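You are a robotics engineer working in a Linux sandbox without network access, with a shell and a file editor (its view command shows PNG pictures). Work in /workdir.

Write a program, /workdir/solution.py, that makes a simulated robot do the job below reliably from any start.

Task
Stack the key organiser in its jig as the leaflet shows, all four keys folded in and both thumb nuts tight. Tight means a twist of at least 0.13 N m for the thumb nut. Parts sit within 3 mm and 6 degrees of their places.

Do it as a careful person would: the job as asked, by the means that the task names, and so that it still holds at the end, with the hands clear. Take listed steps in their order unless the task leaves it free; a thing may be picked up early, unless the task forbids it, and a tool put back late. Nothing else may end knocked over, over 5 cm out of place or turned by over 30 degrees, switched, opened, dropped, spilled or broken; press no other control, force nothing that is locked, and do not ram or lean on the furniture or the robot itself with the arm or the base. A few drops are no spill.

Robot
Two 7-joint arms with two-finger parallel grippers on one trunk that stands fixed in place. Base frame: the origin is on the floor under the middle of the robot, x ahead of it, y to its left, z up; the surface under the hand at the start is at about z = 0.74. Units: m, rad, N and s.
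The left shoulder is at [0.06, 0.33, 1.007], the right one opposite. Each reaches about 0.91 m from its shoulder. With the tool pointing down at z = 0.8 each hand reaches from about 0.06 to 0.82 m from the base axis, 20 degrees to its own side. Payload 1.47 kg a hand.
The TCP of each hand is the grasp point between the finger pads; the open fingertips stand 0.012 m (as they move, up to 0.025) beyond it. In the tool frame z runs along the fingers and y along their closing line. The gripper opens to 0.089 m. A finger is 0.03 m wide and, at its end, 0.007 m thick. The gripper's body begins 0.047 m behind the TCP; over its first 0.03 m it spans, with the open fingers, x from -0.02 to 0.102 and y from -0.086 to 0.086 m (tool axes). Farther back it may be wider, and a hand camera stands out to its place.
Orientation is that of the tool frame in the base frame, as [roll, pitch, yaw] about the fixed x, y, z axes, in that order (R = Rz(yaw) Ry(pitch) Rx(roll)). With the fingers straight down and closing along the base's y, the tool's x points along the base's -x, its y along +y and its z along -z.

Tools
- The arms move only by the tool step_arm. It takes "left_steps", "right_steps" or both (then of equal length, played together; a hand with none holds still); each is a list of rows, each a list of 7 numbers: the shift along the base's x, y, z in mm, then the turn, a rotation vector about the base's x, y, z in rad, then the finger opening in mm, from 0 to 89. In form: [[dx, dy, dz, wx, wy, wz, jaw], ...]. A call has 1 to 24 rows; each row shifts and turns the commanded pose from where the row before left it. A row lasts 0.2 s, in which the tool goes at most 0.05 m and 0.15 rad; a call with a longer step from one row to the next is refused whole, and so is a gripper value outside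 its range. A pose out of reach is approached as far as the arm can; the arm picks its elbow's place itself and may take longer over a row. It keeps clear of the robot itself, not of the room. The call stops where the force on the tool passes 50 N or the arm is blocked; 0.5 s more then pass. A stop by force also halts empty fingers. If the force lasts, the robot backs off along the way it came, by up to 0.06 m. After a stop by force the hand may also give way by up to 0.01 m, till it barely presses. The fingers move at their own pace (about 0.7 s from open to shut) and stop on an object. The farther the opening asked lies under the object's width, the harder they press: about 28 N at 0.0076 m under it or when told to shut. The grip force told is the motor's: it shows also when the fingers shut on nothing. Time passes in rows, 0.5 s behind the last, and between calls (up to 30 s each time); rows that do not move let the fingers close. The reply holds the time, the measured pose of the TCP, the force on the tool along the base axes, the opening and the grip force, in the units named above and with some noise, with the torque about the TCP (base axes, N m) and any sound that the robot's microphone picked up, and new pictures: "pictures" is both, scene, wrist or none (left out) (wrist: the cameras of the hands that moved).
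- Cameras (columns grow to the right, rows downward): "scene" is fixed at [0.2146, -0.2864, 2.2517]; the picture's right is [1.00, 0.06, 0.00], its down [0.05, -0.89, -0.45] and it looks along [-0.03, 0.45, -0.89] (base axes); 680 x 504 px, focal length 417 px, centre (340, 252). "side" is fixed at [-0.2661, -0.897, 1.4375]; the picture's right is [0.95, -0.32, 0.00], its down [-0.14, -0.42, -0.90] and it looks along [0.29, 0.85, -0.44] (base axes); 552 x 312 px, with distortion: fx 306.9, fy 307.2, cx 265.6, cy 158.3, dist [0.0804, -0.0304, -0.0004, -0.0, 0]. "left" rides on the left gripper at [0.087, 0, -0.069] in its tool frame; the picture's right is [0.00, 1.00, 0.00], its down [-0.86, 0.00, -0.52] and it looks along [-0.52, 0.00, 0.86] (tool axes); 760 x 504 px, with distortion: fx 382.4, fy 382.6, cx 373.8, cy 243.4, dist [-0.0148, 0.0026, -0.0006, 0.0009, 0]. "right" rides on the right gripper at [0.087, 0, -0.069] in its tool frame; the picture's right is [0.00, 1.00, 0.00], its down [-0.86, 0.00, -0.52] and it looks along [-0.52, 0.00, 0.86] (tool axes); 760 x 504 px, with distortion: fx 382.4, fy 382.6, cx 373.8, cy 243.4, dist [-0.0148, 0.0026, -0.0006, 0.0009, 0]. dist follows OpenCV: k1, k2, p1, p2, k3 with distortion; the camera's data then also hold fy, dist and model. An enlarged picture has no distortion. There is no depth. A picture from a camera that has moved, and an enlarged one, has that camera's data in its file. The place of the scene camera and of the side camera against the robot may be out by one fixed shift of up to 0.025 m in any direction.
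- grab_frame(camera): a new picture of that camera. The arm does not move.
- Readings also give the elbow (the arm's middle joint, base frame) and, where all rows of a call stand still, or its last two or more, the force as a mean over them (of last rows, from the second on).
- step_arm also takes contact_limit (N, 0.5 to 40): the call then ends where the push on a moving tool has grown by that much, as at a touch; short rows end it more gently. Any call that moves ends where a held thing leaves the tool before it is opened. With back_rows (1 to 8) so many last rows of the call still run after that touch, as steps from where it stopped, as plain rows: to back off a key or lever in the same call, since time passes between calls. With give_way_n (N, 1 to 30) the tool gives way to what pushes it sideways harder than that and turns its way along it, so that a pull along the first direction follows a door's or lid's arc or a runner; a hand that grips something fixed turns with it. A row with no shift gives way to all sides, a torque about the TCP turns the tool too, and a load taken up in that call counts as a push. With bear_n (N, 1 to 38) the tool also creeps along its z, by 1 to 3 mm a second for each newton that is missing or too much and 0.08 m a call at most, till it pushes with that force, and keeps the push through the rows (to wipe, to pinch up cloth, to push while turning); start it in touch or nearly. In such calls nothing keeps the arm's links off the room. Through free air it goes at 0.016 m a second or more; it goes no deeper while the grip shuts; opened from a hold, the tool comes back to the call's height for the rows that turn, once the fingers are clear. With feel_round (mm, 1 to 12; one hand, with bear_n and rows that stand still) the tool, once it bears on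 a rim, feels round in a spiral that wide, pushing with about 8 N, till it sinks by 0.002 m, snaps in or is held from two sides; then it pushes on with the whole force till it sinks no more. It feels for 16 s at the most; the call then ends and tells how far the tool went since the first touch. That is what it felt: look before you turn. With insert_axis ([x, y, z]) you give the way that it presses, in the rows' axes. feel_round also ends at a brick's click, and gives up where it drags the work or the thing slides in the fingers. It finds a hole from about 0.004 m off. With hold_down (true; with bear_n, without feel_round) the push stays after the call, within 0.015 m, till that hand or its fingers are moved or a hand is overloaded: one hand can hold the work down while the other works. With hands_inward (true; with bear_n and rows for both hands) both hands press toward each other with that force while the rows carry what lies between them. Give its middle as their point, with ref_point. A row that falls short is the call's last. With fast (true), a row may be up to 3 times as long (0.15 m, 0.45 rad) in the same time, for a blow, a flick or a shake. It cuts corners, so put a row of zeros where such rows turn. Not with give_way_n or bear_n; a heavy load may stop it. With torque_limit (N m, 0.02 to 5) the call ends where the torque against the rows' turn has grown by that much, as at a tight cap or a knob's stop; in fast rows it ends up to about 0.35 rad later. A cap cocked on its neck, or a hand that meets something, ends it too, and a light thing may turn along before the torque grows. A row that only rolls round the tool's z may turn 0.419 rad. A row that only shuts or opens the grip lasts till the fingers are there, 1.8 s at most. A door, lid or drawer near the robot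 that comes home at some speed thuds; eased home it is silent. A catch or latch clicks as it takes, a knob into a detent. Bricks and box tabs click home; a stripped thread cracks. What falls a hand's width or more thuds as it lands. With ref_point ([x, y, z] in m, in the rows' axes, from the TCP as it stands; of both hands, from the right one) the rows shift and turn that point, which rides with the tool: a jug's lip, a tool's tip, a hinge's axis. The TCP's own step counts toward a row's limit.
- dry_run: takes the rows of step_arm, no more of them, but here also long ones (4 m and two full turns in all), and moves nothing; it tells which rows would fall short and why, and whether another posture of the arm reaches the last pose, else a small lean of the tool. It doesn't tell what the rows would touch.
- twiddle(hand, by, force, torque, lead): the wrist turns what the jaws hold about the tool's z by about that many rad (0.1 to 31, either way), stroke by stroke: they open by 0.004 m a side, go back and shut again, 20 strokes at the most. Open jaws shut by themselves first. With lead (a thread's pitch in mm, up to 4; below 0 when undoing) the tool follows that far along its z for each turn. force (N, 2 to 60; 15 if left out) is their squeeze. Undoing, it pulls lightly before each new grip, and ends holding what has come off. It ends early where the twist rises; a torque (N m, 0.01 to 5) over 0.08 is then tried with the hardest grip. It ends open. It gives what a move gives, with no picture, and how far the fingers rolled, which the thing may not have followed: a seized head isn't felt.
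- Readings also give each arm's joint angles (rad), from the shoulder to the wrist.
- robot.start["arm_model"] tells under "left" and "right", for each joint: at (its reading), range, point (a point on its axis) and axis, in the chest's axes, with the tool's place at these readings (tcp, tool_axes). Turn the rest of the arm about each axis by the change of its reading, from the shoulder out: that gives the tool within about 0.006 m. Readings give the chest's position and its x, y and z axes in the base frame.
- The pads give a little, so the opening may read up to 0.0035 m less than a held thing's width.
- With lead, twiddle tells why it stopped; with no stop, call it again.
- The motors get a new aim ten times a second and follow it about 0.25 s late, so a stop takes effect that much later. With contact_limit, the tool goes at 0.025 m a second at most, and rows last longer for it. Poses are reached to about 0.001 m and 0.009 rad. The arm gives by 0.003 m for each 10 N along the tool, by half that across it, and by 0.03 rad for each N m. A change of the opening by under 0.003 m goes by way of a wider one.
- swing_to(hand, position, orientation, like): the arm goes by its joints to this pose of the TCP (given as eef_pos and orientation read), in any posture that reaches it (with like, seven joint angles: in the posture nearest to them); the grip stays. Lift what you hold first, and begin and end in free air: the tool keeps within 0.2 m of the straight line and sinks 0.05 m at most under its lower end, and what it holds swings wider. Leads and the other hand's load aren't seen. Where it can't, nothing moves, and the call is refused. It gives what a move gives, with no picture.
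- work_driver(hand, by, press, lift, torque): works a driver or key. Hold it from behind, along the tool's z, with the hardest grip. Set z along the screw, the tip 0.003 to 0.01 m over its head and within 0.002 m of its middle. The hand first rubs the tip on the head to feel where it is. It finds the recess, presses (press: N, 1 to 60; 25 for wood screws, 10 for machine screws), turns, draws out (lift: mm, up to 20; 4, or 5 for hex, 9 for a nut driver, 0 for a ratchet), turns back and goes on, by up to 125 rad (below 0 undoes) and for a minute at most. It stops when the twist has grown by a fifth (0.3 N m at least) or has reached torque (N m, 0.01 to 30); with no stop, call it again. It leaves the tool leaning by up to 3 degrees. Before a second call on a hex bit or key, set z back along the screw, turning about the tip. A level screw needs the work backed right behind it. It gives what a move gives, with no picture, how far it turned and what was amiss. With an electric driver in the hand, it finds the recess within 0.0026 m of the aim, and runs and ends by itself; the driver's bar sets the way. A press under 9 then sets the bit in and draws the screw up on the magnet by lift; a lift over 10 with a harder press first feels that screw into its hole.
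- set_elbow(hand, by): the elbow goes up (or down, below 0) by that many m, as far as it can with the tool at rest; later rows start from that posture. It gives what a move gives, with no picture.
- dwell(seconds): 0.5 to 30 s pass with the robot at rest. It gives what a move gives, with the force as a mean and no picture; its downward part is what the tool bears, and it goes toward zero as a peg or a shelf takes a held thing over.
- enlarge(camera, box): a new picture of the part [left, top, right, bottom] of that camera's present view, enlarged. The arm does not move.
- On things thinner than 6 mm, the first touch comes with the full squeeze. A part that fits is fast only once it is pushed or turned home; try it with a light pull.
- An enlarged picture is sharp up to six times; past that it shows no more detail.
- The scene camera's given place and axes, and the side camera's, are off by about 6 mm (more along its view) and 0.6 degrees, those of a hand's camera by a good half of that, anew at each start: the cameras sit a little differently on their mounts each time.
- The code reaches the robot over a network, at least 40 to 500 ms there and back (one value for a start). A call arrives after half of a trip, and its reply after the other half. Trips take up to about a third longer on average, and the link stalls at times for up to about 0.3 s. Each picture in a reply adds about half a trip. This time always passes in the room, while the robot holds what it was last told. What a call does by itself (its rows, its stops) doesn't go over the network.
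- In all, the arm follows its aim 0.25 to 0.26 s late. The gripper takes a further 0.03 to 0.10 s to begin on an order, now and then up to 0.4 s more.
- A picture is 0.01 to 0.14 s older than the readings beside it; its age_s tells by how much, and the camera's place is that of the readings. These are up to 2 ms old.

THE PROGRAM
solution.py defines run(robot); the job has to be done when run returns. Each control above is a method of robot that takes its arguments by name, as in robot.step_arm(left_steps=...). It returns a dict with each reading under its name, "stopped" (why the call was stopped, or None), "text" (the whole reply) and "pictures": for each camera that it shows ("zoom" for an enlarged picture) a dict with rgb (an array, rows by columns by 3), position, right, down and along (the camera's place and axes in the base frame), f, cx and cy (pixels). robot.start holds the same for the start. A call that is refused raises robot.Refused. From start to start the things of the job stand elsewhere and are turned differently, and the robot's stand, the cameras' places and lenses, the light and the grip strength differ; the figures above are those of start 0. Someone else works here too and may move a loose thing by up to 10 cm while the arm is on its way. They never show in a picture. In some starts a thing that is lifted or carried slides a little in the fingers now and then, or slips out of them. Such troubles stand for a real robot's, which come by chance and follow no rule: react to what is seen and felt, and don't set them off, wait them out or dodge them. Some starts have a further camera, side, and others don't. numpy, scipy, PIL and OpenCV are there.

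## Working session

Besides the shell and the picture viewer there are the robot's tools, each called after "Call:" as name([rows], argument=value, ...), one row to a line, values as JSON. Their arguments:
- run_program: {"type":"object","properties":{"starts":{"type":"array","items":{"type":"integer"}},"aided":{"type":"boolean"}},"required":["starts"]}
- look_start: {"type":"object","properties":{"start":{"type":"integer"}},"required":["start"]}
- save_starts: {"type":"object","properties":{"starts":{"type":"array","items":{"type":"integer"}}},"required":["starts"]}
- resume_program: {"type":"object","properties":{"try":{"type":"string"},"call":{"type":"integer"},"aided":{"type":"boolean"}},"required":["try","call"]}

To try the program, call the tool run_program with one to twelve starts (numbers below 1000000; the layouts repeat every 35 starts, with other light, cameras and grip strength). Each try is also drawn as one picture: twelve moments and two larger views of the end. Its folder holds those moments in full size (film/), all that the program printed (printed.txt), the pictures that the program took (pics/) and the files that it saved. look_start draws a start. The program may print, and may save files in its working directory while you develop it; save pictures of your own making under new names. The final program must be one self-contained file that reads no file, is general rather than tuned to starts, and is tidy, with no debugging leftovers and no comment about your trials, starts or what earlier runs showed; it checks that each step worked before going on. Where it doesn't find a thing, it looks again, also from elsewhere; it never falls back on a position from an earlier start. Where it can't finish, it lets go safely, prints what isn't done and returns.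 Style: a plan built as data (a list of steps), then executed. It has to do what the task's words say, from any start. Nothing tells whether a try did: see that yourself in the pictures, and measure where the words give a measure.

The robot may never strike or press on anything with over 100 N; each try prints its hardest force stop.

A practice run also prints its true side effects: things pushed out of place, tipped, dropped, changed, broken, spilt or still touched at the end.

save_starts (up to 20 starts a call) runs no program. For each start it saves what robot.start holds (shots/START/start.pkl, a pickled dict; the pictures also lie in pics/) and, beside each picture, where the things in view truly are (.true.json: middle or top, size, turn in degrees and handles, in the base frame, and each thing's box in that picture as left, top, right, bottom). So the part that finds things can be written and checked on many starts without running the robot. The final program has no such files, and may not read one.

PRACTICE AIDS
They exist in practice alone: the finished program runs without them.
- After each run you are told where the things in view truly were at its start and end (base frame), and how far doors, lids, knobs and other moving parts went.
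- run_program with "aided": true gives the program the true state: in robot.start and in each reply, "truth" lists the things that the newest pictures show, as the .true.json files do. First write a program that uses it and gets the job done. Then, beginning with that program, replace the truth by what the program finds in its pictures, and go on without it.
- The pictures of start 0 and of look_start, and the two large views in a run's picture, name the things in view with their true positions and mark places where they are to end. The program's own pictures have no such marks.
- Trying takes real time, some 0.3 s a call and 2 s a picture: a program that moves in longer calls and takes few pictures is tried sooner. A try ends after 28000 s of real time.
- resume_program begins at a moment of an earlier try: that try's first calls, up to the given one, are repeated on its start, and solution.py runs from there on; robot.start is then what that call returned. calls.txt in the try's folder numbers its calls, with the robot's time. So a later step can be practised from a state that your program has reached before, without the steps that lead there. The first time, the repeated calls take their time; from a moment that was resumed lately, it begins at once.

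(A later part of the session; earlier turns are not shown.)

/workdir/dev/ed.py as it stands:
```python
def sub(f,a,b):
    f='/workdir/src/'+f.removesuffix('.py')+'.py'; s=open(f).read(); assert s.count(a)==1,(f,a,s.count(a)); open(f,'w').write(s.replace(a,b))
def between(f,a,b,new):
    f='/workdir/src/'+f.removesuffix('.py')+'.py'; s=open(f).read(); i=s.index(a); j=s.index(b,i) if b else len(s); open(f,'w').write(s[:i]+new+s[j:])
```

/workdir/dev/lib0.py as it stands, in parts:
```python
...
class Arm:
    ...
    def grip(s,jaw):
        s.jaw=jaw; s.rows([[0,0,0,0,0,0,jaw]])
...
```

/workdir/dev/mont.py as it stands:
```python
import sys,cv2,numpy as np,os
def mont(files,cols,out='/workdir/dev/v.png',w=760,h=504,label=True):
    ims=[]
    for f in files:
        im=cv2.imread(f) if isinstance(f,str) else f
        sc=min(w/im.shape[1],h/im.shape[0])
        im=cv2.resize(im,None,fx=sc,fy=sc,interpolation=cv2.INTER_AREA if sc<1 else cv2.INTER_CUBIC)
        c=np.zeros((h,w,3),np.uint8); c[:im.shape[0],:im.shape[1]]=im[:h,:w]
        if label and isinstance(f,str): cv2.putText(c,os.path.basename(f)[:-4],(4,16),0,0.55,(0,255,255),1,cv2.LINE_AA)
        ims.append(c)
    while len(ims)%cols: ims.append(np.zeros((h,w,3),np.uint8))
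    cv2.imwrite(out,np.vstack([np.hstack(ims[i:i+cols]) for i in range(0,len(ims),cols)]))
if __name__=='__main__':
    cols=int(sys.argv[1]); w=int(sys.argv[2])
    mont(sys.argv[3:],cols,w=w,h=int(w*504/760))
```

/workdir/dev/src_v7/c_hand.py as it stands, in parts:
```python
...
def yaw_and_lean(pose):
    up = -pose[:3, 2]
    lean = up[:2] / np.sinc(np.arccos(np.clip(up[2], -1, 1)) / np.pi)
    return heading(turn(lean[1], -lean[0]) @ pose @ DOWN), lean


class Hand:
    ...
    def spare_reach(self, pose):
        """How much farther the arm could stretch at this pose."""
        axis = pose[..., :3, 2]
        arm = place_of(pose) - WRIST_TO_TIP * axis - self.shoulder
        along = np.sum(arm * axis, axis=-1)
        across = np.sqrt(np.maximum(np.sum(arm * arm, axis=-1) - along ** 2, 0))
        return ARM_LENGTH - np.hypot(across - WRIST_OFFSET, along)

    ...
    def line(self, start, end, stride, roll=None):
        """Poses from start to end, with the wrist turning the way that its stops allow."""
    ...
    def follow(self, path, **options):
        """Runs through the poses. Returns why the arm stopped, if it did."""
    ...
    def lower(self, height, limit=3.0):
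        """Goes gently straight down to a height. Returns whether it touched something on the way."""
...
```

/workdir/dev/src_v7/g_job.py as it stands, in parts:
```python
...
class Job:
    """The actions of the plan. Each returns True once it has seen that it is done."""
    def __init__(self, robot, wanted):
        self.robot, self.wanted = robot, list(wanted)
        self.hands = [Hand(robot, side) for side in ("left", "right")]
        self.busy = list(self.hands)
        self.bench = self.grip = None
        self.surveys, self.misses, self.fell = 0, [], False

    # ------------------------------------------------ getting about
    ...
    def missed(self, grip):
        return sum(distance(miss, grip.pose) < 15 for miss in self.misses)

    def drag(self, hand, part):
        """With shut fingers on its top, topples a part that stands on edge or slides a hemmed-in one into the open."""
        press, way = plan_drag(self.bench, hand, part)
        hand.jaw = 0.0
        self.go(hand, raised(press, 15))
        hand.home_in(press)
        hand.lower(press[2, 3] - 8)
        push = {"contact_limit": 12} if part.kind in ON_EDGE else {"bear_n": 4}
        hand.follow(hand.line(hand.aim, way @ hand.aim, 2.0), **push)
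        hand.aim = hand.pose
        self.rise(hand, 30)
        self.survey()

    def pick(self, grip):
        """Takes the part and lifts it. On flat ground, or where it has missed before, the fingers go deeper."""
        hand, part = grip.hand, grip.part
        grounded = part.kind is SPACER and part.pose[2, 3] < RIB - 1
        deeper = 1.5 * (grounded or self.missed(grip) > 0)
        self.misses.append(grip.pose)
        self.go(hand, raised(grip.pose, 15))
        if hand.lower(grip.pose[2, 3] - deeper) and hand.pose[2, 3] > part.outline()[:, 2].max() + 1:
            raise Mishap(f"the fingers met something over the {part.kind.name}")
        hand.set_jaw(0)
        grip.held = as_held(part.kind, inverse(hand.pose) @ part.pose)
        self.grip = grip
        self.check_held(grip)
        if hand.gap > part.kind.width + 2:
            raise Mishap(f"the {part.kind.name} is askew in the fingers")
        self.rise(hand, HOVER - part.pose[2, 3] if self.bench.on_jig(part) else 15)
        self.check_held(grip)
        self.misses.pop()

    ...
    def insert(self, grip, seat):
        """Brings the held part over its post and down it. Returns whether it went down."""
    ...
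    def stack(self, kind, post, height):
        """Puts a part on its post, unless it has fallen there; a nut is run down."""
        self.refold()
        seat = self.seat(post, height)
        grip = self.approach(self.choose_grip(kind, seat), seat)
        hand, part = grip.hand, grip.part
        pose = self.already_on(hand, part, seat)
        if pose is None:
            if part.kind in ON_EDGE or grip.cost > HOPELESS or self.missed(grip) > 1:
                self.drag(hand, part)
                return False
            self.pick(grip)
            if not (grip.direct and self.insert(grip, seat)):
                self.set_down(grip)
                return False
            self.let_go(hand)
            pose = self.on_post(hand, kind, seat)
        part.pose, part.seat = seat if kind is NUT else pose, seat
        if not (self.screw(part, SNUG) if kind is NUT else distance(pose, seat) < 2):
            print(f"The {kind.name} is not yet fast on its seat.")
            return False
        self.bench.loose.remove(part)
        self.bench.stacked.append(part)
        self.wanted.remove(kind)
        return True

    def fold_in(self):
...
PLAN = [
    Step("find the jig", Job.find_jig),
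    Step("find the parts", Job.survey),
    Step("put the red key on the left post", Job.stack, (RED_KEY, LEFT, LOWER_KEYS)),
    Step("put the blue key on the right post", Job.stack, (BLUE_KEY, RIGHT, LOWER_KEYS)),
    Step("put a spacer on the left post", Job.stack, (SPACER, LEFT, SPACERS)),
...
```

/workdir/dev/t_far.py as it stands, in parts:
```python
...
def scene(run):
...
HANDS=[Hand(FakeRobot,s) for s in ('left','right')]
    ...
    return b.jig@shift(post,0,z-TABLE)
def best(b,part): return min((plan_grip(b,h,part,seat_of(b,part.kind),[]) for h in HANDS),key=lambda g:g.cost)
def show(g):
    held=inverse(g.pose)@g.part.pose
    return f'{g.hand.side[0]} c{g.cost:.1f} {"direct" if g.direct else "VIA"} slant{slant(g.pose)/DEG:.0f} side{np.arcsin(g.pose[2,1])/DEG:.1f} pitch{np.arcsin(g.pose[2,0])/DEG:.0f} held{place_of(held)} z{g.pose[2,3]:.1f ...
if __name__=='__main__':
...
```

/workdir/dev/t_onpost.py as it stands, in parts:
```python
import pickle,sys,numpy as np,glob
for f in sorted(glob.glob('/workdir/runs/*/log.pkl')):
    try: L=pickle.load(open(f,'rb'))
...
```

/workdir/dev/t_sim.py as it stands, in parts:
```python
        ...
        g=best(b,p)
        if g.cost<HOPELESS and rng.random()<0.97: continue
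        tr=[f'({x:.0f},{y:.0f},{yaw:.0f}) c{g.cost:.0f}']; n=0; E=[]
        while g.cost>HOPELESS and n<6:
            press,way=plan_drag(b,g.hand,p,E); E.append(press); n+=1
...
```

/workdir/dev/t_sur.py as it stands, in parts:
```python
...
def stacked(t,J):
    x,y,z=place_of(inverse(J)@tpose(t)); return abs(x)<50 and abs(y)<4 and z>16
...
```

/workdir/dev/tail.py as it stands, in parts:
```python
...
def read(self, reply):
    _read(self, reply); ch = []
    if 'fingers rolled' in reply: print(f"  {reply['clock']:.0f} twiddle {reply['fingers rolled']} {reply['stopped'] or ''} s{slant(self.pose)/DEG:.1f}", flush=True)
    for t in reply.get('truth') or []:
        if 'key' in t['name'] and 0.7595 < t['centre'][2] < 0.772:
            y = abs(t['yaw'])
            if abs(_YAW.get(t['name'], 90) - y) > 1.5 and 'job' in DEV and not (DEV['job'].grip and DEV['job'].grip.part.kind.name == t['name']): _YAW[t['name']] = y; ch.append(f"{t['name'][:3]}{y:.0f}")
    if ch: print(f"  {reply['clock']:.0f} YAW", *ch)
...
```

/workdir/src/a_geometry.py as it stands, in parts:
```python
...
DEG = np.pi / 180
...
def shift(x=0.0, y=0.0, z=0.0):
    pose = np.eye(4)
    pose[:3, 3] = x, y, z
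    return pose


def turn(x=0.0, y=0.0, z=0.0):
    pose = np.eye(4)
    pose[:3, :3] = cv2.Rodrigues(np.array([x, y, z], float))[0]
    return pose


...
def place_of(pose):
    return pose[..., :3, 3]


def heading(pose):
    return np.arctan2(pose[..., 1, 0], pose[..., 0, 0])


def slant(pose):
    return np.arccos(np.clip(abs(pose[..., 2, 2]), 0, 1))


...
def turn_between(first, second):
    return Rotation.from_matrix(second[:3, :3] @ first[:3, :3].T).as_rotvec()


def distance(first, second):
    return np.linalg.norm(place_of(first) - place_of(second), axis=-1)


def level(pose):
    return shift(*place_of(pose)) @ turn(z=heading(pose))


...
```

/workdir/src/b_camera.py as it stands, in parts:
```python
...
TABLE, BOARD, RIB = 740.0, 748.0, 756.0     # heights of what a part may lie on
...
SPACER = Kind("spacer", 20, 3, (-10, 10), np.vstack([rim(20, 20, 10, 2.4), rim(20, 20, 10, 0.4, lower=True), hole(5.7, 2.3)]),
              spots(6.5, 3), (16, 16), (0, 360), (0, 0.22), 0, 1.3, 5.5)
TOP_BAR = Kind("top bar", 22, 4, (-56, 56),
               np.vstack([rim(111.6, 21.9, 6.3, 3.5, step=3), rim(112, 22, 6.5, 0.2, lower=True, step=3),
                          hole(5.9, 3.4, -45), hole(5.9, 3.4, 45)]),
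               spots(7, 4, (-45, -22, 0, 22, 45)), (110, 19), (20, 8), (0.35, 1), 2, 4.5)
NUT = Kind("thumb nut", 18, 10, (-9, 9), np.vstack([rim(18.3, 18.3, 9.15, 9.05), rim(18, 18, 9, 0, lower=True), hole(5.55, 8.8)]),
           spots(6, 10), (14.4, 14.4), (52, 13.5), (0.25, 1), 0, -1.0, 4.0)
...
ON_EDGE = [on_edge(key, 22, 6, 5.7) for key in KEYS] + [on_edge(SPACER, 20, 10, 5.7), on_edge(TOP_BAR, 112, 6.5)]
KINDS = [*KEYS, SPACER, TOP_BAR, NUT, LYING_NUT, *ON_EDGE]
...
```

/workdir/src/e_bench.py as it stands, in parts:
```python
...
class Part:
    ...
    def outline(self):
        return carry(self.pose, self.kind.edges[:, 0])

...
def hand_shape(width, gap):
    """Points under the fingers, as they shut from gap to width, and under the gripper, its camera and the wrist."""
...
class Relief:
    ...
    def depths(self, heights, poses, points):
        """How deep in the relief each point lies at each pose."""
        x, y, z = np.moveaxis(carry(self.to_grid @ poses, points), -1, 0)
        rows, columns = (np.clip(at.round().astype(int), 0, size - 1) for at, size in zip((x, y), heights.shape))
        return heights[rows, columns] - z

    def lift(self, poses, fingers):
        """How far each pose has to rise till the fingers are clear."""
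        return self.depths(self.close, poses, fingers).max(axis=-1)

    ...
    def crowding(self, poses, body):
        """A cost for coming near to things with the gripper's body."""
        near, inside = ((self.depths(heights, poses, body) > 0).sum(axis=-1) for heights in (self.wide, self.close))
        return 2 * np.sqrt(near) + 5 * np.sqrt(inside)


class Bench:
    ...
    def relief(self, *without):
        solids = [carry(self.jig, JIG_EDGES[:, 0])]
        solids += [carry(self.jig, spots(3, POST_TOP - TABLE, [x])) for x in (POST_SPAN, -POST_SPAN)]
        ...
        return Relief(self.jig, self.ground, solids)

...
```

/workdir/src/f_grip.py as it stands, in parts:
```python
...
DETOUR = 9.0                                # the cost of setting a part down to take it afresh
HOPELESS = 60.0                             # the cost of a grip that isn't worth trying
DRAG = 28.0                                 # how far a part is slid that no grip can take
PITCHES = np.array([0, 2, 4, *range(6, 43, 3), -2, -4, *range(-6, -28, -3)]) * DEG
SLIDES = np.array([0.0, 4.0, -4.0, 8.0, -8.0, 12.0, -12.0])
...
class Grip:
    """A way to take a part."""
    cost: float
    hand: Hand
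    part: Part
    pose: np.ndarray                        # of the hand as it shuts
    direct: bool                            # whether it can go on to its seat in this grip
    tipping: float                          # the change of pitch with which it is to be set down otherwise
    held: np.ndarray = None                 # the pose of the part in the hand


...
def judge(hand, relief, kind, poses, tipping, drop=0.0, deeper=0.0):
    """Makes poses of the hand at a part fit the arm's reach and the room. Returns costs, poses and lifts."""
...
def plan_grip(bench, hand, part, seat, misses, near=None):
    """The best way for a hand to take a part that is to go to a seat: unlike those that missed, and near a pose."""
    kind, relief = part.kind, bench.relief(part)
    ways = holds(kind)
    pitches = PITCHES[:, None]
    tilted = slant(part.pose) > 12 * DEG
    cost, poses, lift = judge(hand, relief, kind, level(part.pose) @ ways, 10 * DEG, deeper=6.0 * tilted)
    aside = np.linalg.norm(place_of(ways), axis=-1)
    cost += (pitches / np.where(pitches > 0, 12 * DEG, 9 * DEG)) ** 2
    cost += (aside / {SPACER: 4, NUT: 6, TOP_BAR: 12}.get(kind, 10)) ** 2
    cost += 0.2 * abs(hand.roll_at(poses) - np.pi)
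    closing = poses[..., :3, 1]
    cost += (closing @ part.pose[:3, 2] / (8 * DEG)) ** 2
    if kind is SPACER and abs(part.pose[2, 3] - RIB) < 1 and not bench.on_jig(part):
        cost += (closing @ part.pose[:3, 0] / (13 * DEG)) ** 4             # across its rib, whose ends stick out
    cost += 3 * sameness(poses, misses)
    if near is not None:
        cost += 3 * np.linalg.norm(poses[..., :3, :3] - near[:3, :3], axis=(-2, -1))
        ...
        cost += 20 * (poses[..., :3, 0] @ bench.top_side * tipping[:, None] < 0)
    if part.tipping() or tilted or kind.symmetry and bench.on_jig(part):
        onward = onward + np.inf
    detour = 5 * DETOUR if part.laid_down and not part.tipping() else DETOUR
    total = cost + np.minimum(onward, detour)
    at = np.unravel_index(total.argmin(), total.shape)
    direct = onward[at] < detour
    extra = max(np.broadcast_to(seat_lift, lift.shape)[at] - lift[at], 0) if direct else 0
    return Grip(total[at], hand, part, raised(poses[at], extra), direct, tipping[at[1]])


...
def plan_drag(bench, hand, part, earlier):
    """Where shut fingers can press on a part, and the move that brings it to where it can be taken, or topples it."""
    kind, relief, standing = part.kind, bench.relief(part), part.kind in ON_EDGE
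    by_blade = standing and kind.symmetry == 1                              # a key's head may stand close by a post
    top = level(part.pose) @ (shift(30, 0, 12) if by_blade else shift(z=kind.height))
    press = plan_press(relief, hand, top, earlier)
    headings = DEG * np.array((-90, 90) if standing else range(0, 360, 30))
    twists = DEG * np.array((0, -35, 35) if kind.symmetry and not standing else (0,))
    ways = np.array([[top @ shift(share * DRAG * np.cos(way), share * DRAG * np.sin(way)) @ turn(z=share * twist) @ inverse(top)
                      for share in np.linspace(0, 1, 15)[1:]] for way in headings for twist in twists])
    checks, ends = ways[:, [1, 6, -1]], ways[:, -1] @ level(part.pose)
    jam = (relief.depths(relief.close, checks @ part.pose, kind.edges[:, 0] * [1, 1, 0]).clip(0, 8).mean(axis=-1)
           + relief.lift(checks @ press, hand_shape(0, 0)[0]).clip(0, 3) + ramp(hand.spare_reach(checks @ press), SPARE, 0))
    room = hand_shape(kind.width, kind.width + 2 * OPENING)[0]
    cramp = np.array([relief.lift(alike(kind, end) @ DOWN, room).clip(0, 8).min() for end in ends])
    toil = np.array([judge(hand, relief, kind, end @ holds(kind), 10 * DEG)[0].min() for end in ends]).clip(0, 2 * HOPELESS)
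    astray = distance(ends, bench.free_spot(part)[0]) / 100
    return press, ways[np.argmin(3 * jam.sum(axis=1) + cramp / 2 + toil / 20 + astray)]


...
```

```bash
cd /workdir/dev; cat > t_l26.py <<'E'
from t_far import *
def crowd(r,pose,body):
    dn,di=r.depths(r.wide,pose[None],body)[0],r.depths(r.close,pose[None],body)[0]
    import collections
    return 'near',dict(collections.Counter(body[dn>0,2].tolist())),'inside',dict(collections.Counter(body[di>0,2].tolist()))
for run,xys in (('035_start236',((880,-191),(885,-190),(883,-186))),('035_start223',((798,-204),)),('035_start238',((657,-252),)),('035_start218',((797,-87),))):
  b=scene(run); b.loose=[]
  for xy in xys:
    p=Part(NUT,shift(*xy,740)); g=best(b,p); r=b.relief(p); print(run,xy,show(g),crowd(r,g.pose,hand_shape(18,27)[1]))
    if g.cost>30:
        press,way=plan_drag(b,g.hand,p,[]); y,l=yaw_and_lean(press); f,body=hand_shape(0,0)
        print('   press',place_of(press),f'yaw {y/DEG:.0f} lean',l/DEG,'lift',r.lift(press[None],f),crowd(r,press,body),'to',place_of(way[-1]@p.pose),'spare',g.hand.spare_reach(press))
        p.pose=way[-1]@p.pose; g=best(b,p); print('   then',show(g),crowd(r,g.pose,hand_shape(18,27)[1]))
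E
python3 t_l26.py; cd ../runs/035_start236; python3 ../../dev/mont.py 3 640 s46_approach.png s47_approach.png s53_approach.png s59_approach.png ../035_start236/film/07*.png ../035_start236/film/08*.png
```

```text
035_start236 (880, -191) r c50.1 VIA slant43 side0.5 pitch43 held[-11.4  -0.1   3.6] z750.3 spare7 ('near', {-102.0: 3, -140.0: 12, -270.0: 4}, 'inside', {-102.0: 1, -140.0: 7, -270.0: 1})
   press [ 891.2 -189.1  759.8] yaw -170 lean [-40.4  -6.8] lift [-9.8] ('near', {}, 'inside', {}) to [ 855.8 -205.   740. ] spare 33.96473346838275
   then r c7.6 direct slant21 side0.0 pitch21 held[-5.4  0.   3.7] z745.4 spare7 ('near', {}, 'inside', {})
035_start236 (885, -190) r c88.9 VIA slant42 side0.0 pitch42 held[-8.9  0.   5.5] z750.0 spare18 ('near', {-102.0: 1, -140.0: 9, -270.0: 3}, 'inside', {-140.0: 5})
   press [ 895.8 -188.2  760.3] yaw -170 lean [-42.6  -7.2] lift [-5.1] ('near', {}, 'inside', {}) to [ 860.8 -204.   740. ] spare 33.695120931343695
   then r c8.3 direct slant22 side0.0 pitch22 held[-5.6 -0.   3.9] z745.7 spare6 ('near', {}, 'inside', {})
035_start236 (883, -186) r c119.3 direct slant27 side0.0 pitch27 held[-36.4  -0.   78. ] z826.0 spare9 ('near', {}, 'inside', {})
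   press [ 893.9 -184.1  760.2] yaw -170 lean [-42.   -7.3] lift [-6.6] ('near', {}, 'inside', {}) to [ 858.8 -200.   740. ] spare 33.77457857272759
   then r c8.0 direct slant22 side0.0 pitch22 held[-5.6 -0.   3.8] z745.6 spare6 ('near', {}, 'inside', {})
035_start223 (798, -204) r c14.5 direct slant18 side1.0 pitch-18 held[-2.  -0.1  6. ] z745.1 spare6 ('near', {-66.0: 1, -102.0: 1}, 'inside', {})
035_start238 (657, -252) r c4.9 direct slant12 side0.0 pitch-12 held[-3.2  0.   3.9] z743.1 spare152 ('near', {}, 'inside', {})
035_start218 (797, -87) r c3.5 direct slant13 side0.0 pitch13 held[-0.7 -0.   3.2] z743.3 spare6 ('near', {}, 'inside', {})
```

View /workdir/dev/v.png

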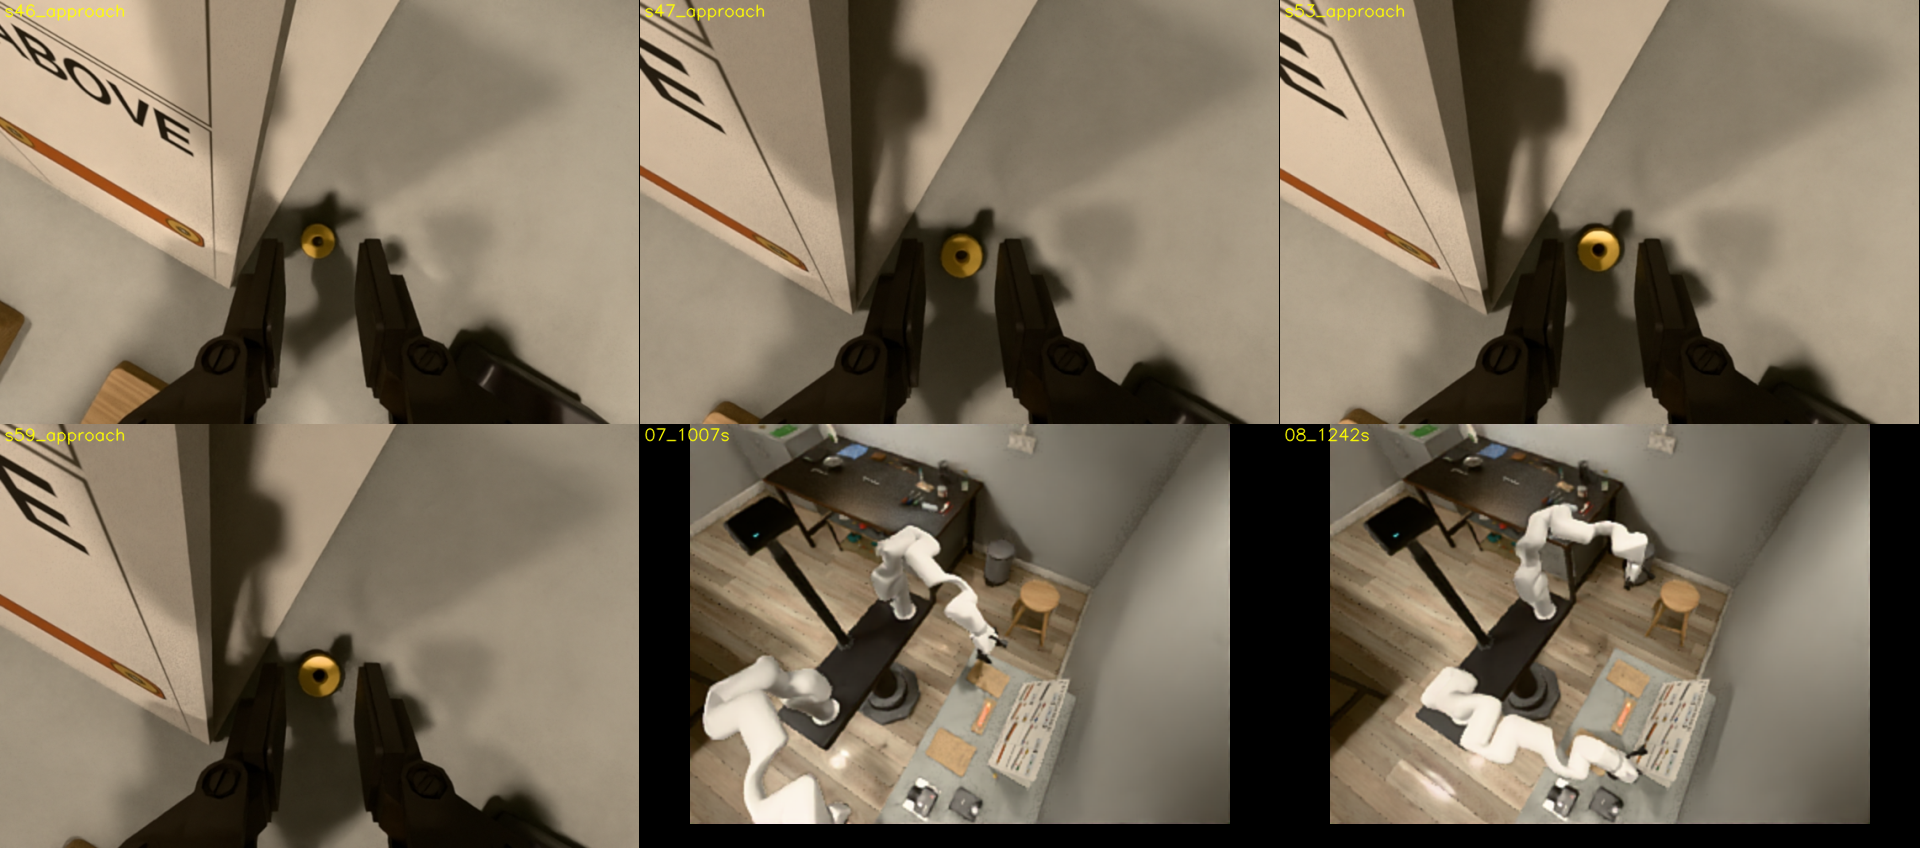

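```bash
cd /workdir; cat > /tmp/e.py <<'E'
import sys; sys.path.insert(0,'/workdir/dev')
from ed import *
sub('e_bench','2 * np.sqrt(near) + 5 * np.sqrt(inside)','2 * np.sqrt(near) + 20 * np.sqrt(inside)')
sub('f_grip','''HOPELESS = 60.0                             # the cost of a grip that isn't worth trying
DRAG = 28.0                                 # how far a part is slid that no grip can take
''','''RISKY = 25.0                                # the risk of a grip at which the part is first slid to a better place
DRAG = 28.0                                 # how far it is slid
''')
sub('f_grip','''    cost: float
    hand: Hand''','''    cost: float
    risk: float                             # the share of the cost that comes from a poor hold or too little room
    hand: Hand''')
sub('f_grip','''    cost, poses, lift = judge(hand, relief, kind, level(part.pose) @ ways, 10 * DEG, deeper=6.0 * tilted)
    aside = np.linalg.norm(place_of(ways), axis=-1)
    cost += (pitches / np.where(pitches > 0, 12 * DEG, 9 * DEG)) ** 2
''','''    risk, poses, lift = judge(hand, relief, kind, level(part.pose) @ ways, 30 * DEG, deeper=6.0 * tilted)
    aside = np.linalg.norm(place_of(ways), axis=-1)
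    cost = risk + (pitches / np.where(pitches > 0, 12 * DEG, 9 * DEG)) ** 2
''')
sub('f_grip','return Grip(total[at], hand,','return Grip(total[at], risk[at], hand,')
sub('f_grip','.clip(0, 2 * HOPELESS)','.clip(0, 120)')
sub('g_job','''        self.surveys, self.misses, self.fell = 0, [], False
''','''        self.surveys, self.fell = 0, False
        self.misses, self.presses = [], []      # poses of a hand in failed grips and in drags, in this step
''')
sub('g_job','''slides a hemmed-in one into the open."""
        press, way = plan_drag(self.bench, hand, part)
''','''slides one to where it can be taken."""
        press, way = plan_drag(self.bench, hand, part, self.presses)
        self.presses.append(press)
''')
sub('g_job','hand.follow(hand.line(hand.aim, way @ hand.aim, 2.0), **push)','hand.follow(list(way @ hand.aim), **push)')
sub('g_job','''        grounded = part.kind is SPACER and part.pose[2, 3] < RIB - 1
''','''        grounded = part.pose[2, 3] < RIB - 1 and (part.kind is SPACER or slant(grip.pose) > 12 * DEG)
''')
sub('g_job','''        if hand.lower(grip.pose[2, 3] - deeper) and hand.pose[2, 3] > part.outline()[:, 2].max() + 1:
''','''        touched = hand.lower(grip.pose[2, 3] - deeper)
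        if touched and hand.pose[2, 3] - 15 * abs(hand.pose[2, 0]) > part.outline()[:, 2].max() + 1:
''')
sub('g_job','''            if part.kind in ON_EDGE or grip.cost > HOPELESS or self.missed(grip) > 1:
''','''            drags = len(self.presses)
            if part.kind in ON_EDGE or grip.risk > RISKY * (1 + drags / 2) or self.missed(grip) > 1 + drags:
''')
sub('g_job','''        self.wanted.remove(kind)
        return True''','''        self.wanted.remove(kind)
        self.misses, self.presses = [], []
        return True''')
E
python3 /tmp/e.py; cd dev; sed -i 's/g.cost<HOPELESS/g.risk<RISKY/; s/g.cost>HOPELESS/g.risk>RISKY*(1+n\/2)/' t_sim.py; sed -i 's/c{g.cost:.1f} {"direct"/c{g.cost:.1f} r{getattr(g,"risk",0):.0f} {"direct"/' t_far.py tail.py; python3 t_l26.py; cat > t_reg.py <<'E'
from t_far import *
import re
old={}; exec(compile(''.join(open(f).read() for f in sorted(glob.glob('/workdir/dev/src_v7/*.py'))),'old','exec'),old)
runs={}
for d in sorted(glob.glob('/workdir/runs/*/log.pkl')):
    r=d.split('/')[-2]; n=int(r.split('start')[1])
    if int(r[:3]) in (16,22,24,25,28,33,35): runs[n%35]=r
OH=[old['Hand'](FakeRobot,s) for s in ('left','right')]
for L in sorted(runs)[int(sys.argv[1])::2]:
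    try: b=scene(runs[L])
    except Exception as e: print(L,runs[L],'skip',repr(e)[:60]); continue
    ob=old['Bench'](b.jig); ob.ground,ob.bare,ob.on_table=b.ground,b.bare,b.on_table
    ob.loose=[old['Part'](old['KINDS'][KINDS.index(p.kind)],p.pose) for p in b.loose]
    out=[]
    for st in PLAN:
        if st.action is not Job.stack: continue
        k,post,z=st.arguments; seat=b.jig@shift(post,0,z-TABLE)@turn(z=np.pi*(post>0))
        idx=[i for i,p in enumerate(b.loose) if p.kind.name==k.name]
        if not idx: out.append(f'no {k.name}'); continue
        for i in idx:
            if k is SPACER:
                bar=[p for p in b.loose if p.kind is TOP_BAR]
                if bar: b.loose[i].pose=ob.loose[i].pose=shift(*place_of(b.loose[i].pose))@turn(z=heading(bar[0].pose))
        g,i=min(((plan_grip(b,h,b.loose[i],seat,[]),i) for h in HANDS for i in idx),key=lambda t:t[0].cost)
        o=min((old['plan_grip'](ob,h,ob.loose[i],seat,[]) for h in OH),key=lambda g:g.cost)
        if g.direct!=o.direct or g.risk>12 or distance(g.pose,o.pose)>2.5 or np.linalg.norm(turn_between(g.pose,o.pose))>0.1: out.append(f'\n    {k.name}: {show(o)}\n      -> {show(g)}')
        p=b.loose.pop(i); p.pose=seat; b.stacked.append(p); p=ob.loose.pop(i); p.pose=seat; ob.stacked.append(p)
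    print(L,runs[L],*out,flush=True)
E
(timeout 550 python3 t_reg.py 0 > /tmp/a.txt 2>&1 & timeout 550 python3 t_reg.py 1 > /tmp/b.txt 2>&1; wait); cat /tmp/a.txt /tmp/b.txt
```

```text
035_start236 (880, -191) r c92.9 r73 VIA slant39 side0.0 pitch39 held[-8.4  0.   5.4] z749.4 spare17 ('near', {-102.0: 1, -140.0: 7, -270.0: 3}, 'inside', {-140.0: 4})
   press [ 891.2 -189.1  759.8] yaw -170 lean [-40.4  -6.8] lift [-9.8] ('near', {}, 'inside', {}) to [ 855.8 -205.   740. ] spare 33.96473346838275
   then r c7.6 r2 direct slant21 side0.0 pitch21 held[-5.4  0.   3.7] z745.4 spare7 ('near', {}, 'inside', {})
035_start236 (885, -190) r c119.4 r111 direct slant28 side0.0 pitch28 held[-28.8  -0.   62.2] z808.4 spare9 ('near', {}, 'inside', {})
   press [ 895.8 -188.2  760.3] yaw -170 lean [-42.6  -7.2] lift [-5.1] ('near', {}, 'inside', {}) to [ 860.8 -204.   740. ] spare 33.695120931343695
   then r c8.3 r3 direct slant22 side0.0 pitch22 held[-5.6 -0.   3.9] z745.7 spare6 ('near', {}, 'inside', {})
035_start236 (883, -186) r c119.3 r110 direct slant27 side0.0 pitch27 held[-36.4  -0.   78. ] z826.0 spare9 ('near', {}, 'inside', {})
   press [ 893.9 -184.1  760.2] yaw -170 lean [-42.   -7.3] lift [-6.6] ('near', {}, 'inside', {}) to [ 858.8 -200.   740. ] spare 33.77457857272759
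   then r c8.0 r2 direct slant22 side0.0 pitch22 held[-5.6 -0.   3.8] z745.6 spare6 ('near', {}, 'inside', {})
035_start223 (798, -204) r c14.5 r8 direct slant18 side1.0 pitch-18 held[-2.  -0.1  6. ] z745.1 spare6 ('near', {-66.0: 1, -102.0: 1}, 'inside', {})
035_start238 (657, -252) r c4.9 r2 direct slant12 side0.0 pitch-12 held[-3.2  0.   3.9] z743.1 spare152 ('near', {}, 'inside', {})
035_start218 (797, -87) r c3.5 r2 direct slant13 side0.0 pitch13 held[-0.7 -0.   3.2] z743.3 spare6 ('near', {}, 'inside', {})
1 025_start141
3 025_start143
6 025_start146 
    thumb nut: l c3.5 r0 direct slant9 side0.0 pitch9 held[-1.1  0.   6.8] z746.9 spare102
      -> l c6.7 r4 direct slant15 side0.0 pitch15 held[-1.6  0.   6. ] z746.2 spare115
8 035_start218
10 028_start150
12 024_start117
14 035_start224
16 024_start121 
    thumb nut: r c6.0 r0 direct slant21 side0.0 pitch21 held[-1.9  0.   5. ] z745.4 spare8
      -> r c7.8 r2 direct slant22 side-0.0 pitch22 held[-5.5  0.   3.8] z745.5 spare6
18 028_start158
20 033_start195
22 024_start127
24 033_start199
26 035_start236 
    thumb nut: r c39.9 r0 direct slant28 side0.5 pitch28 held[-0.3 -0.1  8.1] z747.3 spare7
      -> r c92.9 r73 VIA slant39 side0.0 pitch39 held[-8.4  0.   5.4] z749.4 spare17
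28 035_start238
30 033_start205
32 033_start207
34 033_start209
2 025_start142
4 025_start144
7 033_start182
9 028_start149
11 033_start186
13 035_start223 
    thumb nut: r c11.7 r0 direct slant18 side1.1 pitch-18 held[ 1.6 -0.1  4.9] z745.1 spare6
      -> r c14.1 r8 direct slant18 side0.9 pitch-18 held[-2.  -0.1  6. ] z745.1 spare6
15 028_start155
17 028_start157 
    top bar: r c5.1 r0 direct slant12 side0.6 pitch-12 held[-4.8  0.  -3.8] z751.3 spare6
      -> r c4.9 r1 direct slant12 side0.9 pitch-12 held[-8.6  0.1 -2.9] z751.4 spare6
19 035_start229
21 033_start196
23 025_start163
25 033_start200
27 033_start202 
    thumb nut: r c3.5 r0 direct slant15 side0.0 pitch15 held[-1.   0.   3.8] z743.9 spare9
      -> r c5.0 r1 direct slant15 side0.0 pitch15 held[-4.7 -0.   2.8] z743.9 spare6
29 033_start204
31 025_start171
33 033_start208
```

```bash
cd /workdir; cmp solution.py dev/solution_034.py && echo "solution.py = run-034 build"; diff -r src dev/src_v7 | head -220
```

```text
solution.py = run-034 build
diff -r src/e_bench.py dev/src_v7/e_bench.py
25c25
<     """Points under the fingers, as they shut from gap to width, and under the gripper, its camera and the wrist."""
---
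>     """Points under the fingers, as they shut from gap to width, and under the gripper and its camera."""
34,35c34
<             patch((40, 108), (0, 14), -88, 14), patch((-58, -30), (0, 25), -102, 14), patch((-40, 40), (0, 54), -140, 20),
<             patch((-100, 100), (0, 60), -270, 40)]
---
>             patch((40, 108), (0, 14), -88, 14), patch((-58, -30), (0, 25), -102, 14), patch((-40, 40), (0, 54), -140, 20)]
70c69
<         return 2 * np.sqrt(near) + 20 * np.sqrt(inside)
---
>         return 2 * np.sqrt(near) + 5 * np.sqrt(inside)
diff -r src/f_grip.py dev/src_v7/f_grip.py
7,10c7,10
< RISKY = 25.0                                # the risk of a grip at which the part is first slid to a better place
< DRAG = 28.0                                 # how far it is slid
< PITCHES = np.array([0, 2, 4, *range(6, 43, 3), -2, -4, *range(-6, -28, -3)]) * DEG
< SLIDES = np.array([0.0, 4.0, -4.0, 8.0, -8.0, 12.0, -12.0])
---
> HOPELESS = 60.0                             # the cost of a grip that isn't worth trying
> DRAG = 28.0                                 # how far a part is slid that no grip can take
> PITCHES = np.array([0, 2, 4, 6, 9, 12, 15, 18, 21, 24, 27, -2, -4, -6, -9, -12, -15, -18, -21, -24, -27]) * DEG
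> SLIDES = np.array([0.0, 4.0, -4.0, 8.0, -8.0])
17d16
<     risk: float                             # the share of the cost that comes from a poor hold or too little room
27,28c26
<     """Poses of the hand in a part's frame, by place and yaw, by pitch and by slide along the pads."""
<     places = (0, 25, -25, 45, -45) if kind is TOP_BAR else (0,)
---
>     """Poses of the hand in a part's frame, by yaw, pitch and slide along the pads."""
30c28
<     spins = np.array([shift(x) @ turn(z=yaw) @ DOWN for x in places for yaw in yaws])
---
>     spins = np.array([turn(z=yaw) @ DOWN for yaw in yaws])
51,52c49,50
<     bite, full = kind.height - lift[fit] - kind.width / 2 * abs(poses[fit, 2, 1]), min(kind.height, 10)
<     cost[fit] = ((tipped[fit] / (2 * DEG)) ** 2 + 10 * ramp(bite, full, 0) ** 2 + 100 * ramp(bite - 0.35 * full, 0, -2)
---
>     bite = kind.height - lift[fit] - kind.width / 2 * abs(poses[fit, 2, 1])
>     cost[fit] = ((tipped[fit] / (2 * DEG)) ** 2 + 10 * ramp(bite, min(kind.height, 6), 0) ** 2 + 100 * ramp(bite, 1.0, -1.0)
63,66c61,62
<     risk, poses, lift = judge(hand, relief, kind, level(part.pose) @ ways, 30 * DEG, deeper=6.0 * tilted)
<     aside = np.linalg.norm(place_of(ways), axis=-1)
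<     cost = risk + (pitches / np.where(pitches > 0, 12 * DEG, 9 * DEG)) ** 2
<     cost += (aside / {SPACER: 4, NUT: 6, TOP_BAR: 12}.get(kind, 10)) ** 2
---
>     cost, poses, lift = judge(hand, relief, kind, level(part.pose) @ ways, 10 * DEG, deeper=6.0 * tilted)
>     cost += (pitches / np.where(pitches > 0, 12 * DEG, 9 * DEG)) ** 2 + (SLIDES / (10 if kind.symmetry else 4)) ** 2
72c68,69
<     cost += 3 * sameness(poses, misses)
---
>     for miss in misses:
>         cost += 3 * (distance(poses, miss) < 15) * ramp(abs(poses[..., :3, 0] @ miss[:3, 0]), 0.8, 1)
76,77c73,74
<     awkward = (aside > 9) | (pitches > 28 * DEG)
<     onward += np.where(awkward, np.inf, (slant(seated) / (15 * DEG)) ** 2 * (kind is NUT))
---
>     if kind is NUT:
>         onward += (slant(seated) / (15 * DEG)) ** 2
81c78
<     onward = onward + np.where(awkward | (abs(poses[..., 2, 1]) > np.sin(4 * DEG)), np.inf, 0)
---
>     onward = onward + np.where(abs(poses[..., 2, 1]) > np.sin(4 * DEG), np.inf, 0)
94c91
<     return Grip(total[at], risk[at], hand, part, raised(poses[at], extra), direct, tipping[at[1]])
---
>     return Grip(total[at], hand, part, raised(poses[at], extra), direct, tipping[at[1]])
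111,148c108,127
< def plan_press(relief, hand, top, earlier):
<     """The pose in which the lowest edge of the shut fingers bears on a top, unlike the earlier ones."""
<     yaws = hand.bearing(top) - heading(top) + np.arange(0, 360, 15) * DEG
<     aims = spread_round(top, 4, 4, yaws) @ DOWN
<     poses, (fingers, body) = aims.copy(), hand_shape(0, 0)
<     for _ in range(2):
<         poses, _ = hand.within_reach(poses, SPARE + DRAG)
<         points = carry(poses, fingers)
<         lowest = points[..., 2:] < points[..., 2:].min(axis=1, keepdims=True) + 1
<         poses[:, :3, 3] += place_of(aims) - np.sum(points * lowest, axis=1) / lowest.sum(axis=1)
<     cost = (np.maximum(relief.lift(poses, fingers) + 1, 0) ** 2 + relief.crowding(poses, body) + distance(aims, top) / 4
<             + slant(poses) / (5 * DEG) + 100 * abs(poses[:, 2, 0] * poses[:, 2, 1]) + (abs(hand.roll_at(poses) - np.pi) / 2) ** 4)
<     return poses[np.argmin(cost + 3 * sameness(poses, earlier))]
< 
< 
< def plan_drag(bench, hand, part, earlier):
<     """Where shut fingers can press on a part, and the move that brings it to where it can be taken, or topples it."""
<     kind, relief, standing = part.kind, bench.relief(part), part.kind in ON_EDGE
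<     by_blade = standing and kind.symmetry == 1                              # a key's head may stand close by a post
<     top = level(part.pose) @ (shift(30, 0, 12) if by_blade else shift(z=kind.height))
<     press = plan_press(relief, hand, top, earlier)
<     headings = DEG * np.array((-90, 90) if standing else range(0, 360, 30))
<     twists = DEG * np.array((0, -35, 35) if kind.symmetry and not standing else (0,))
<     ways = np.array([[top @ shift(share * DRAG * np.cos(way), share * DRAG * np.sin(way)) @ turn(z=share * twist) @ inverse(top)
<                       for share in np.linspace(0, 1, 15)[1:]] for way in headings for twist in twists])
<     checks, ends = ways[:, [1, 6, -1]], ways[:, -1] @ level(part.pose)
<     jam = (relief.depths(relief.close, checks @ part.pose, kind.edges[:, 0] * [1, 1, 0]).clip(0, 8).mean(axis=-1)
<            + relief.lift(checks @ press, hand_shape(0, 0)[0]).clip(0, 3) + ramp(hand.spare_reach(checks @ press), SPARE, 0))
<     room = hand_shape(kind.width, kind.width + 2 * OPENING)[0]
<     cramp = np.array([relief.lift(alike(kind, end) @ DOWN, room).clip(0, 8).min() for end in ends])
<     toil = np.array([judge(hand, relief, kind, end @ holds(kind), 10 * DEG)[0].min() for end in ends]).clip(0, 120)
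<     astray = distance(ends, bench.free_spot(part)[0]) / 100
<     return press, ways[np.argmin(3 * jam.sum(axis=1) + cramp / 2 + toil / 20 + astray)]
< 
< 
< def sameness(poses, earlier):
<     """How many of some earlier poses of a hand each pose is much like."""
<     return sum((distance(poses, pose) < 15) * ramp(abs(poses[..., :3, 0] @ pose[:3, 0]), 0.8, 1) for pose in earlier)
---
> def plan_drag(bench, hand, part):
>     """Where shut fingers can press on a part, and the shift that brings it into the open or topples it."""
>     by_blade = part.kind in ON_EDGE and part.kind.symmetry == 1             # a key's head may stand close by a post
>     relief, top = bench.relief(part), level(part.pose) @ (shift(30, 0, 12) if by_blade else shift(z=part.kind.height))
>     poses, _ = hand.within_reach(spread_round(top, 4, 4, np.arange(0, 360, 15) * DEG) @ DOWN, SPARE + DRAG)
>     fingers, body = hand_shape(0, 0)
>     cost = (np.maximum(relief.lift(poses, fingers) + 1, 0) ** 2 + relief.crowding(poses, body) + distance(poses, top) / 4
>             + slant(poses) / (5 * DEG) + (abs(hand.roll_at(poses) - np.pi) / 2) ** 4)
>     press = poses[cost.argmin()]
>     headings = heading(part.pose) + DEG * np.array((-90, 90) if part.kind in ON_EDGE else range(0, 360, 15))
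>     ways = np.array([shift(DRAG * np.cos(way), DRAG * np.sin(way)) for way in headings])
>     outline, jam = part.kind.edges[:, 0] * [1, 1, 0], 0
>     for share in (0.15, 0.5, 1):
>         moves = np.eye(4) + share * (ways - np.eye(4))
>         jam += relief.depths(relief.close, moves @ part.pose, outline).clip(0, 8).mean(axis=-1)
>         jam += 3 * relief.lift(moves @ press, fingers).clip(0, 3)
>     grips = ways[:, None] @ alike(part.kind, level(part.pose)) @ DOWN
>     cramp = relief.lift(grips, hand_shape(part.kind.width, part.kind.width + 2 * OPENING)[0]).clip(0, 8).min(axis=1)
>     astray = distance(ways @ part.pose, bench.free_spot(part)[0]) / 100
>     return press, ways[np.argmin(jam + cramp / 2 + astray)]
diff -r src/g_job.py dev/src_v7/g_job.py
26,27c26
<         self.surveys, self.fell = 0, False
<         self.misses, self.presses = [], []      # poses of a hand in failed grips and in drags, in this step
---
>         self.surveys, self.misses, self.fell = 0, [], False
186,188c185,186
<         """With shut fingers on its top, topples a part that stands on edge or slides one to where it can be taken."""
<         press, way = plan_drag(self.bench, hand, part, self.presses)
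<         self.presses.append(press)
---
>         """With shut fingers on its top, topples a part that stands on edge or slides a hemmed-in one into the open."""
>         press, way = plan_drag(self.bench, hand, part)
194c192
<         hand.follow(list(way @ hand.aim), **push)
---
>         hand.follow(hand.line(hand.aim, way @ hand.aim, 2.0), **push)
202c200
<         grounded = part.pose[2, 3] < RIB - 1 and (part.kind is SPACER or slant(grip.pose) > 12 * DEG)
---
>         grounded = part.kind is SPACER and part.pose[2, 3] < RIB - 1
206,207c204
<         touched = hand.lower(grip.pose[2, 3] - deeper)
<         if touched and hand.pose[2, 3] - 15 * abs(hand.pose[2, 0]) > part.outline()[:, 2].max() + 1:
---
>         if hand.lower(grip.pose[2, 3] - deeper) and hand.pose[2, 3] > part.outline()[:, 2].max() + 1:
328,329c325
<             drags = len(self.presses)
<             if part.kind in ON_EDGE or grip.risk > RISKY * (1 + drags / 2) or self.missed(grip) > 1 + drags:
---
>             if part.kind in ON_EDGE or grip.cost > HOPELESS or self.missed(grip) > 1:
345d340
<         self.misses, self.presses = [], []
```

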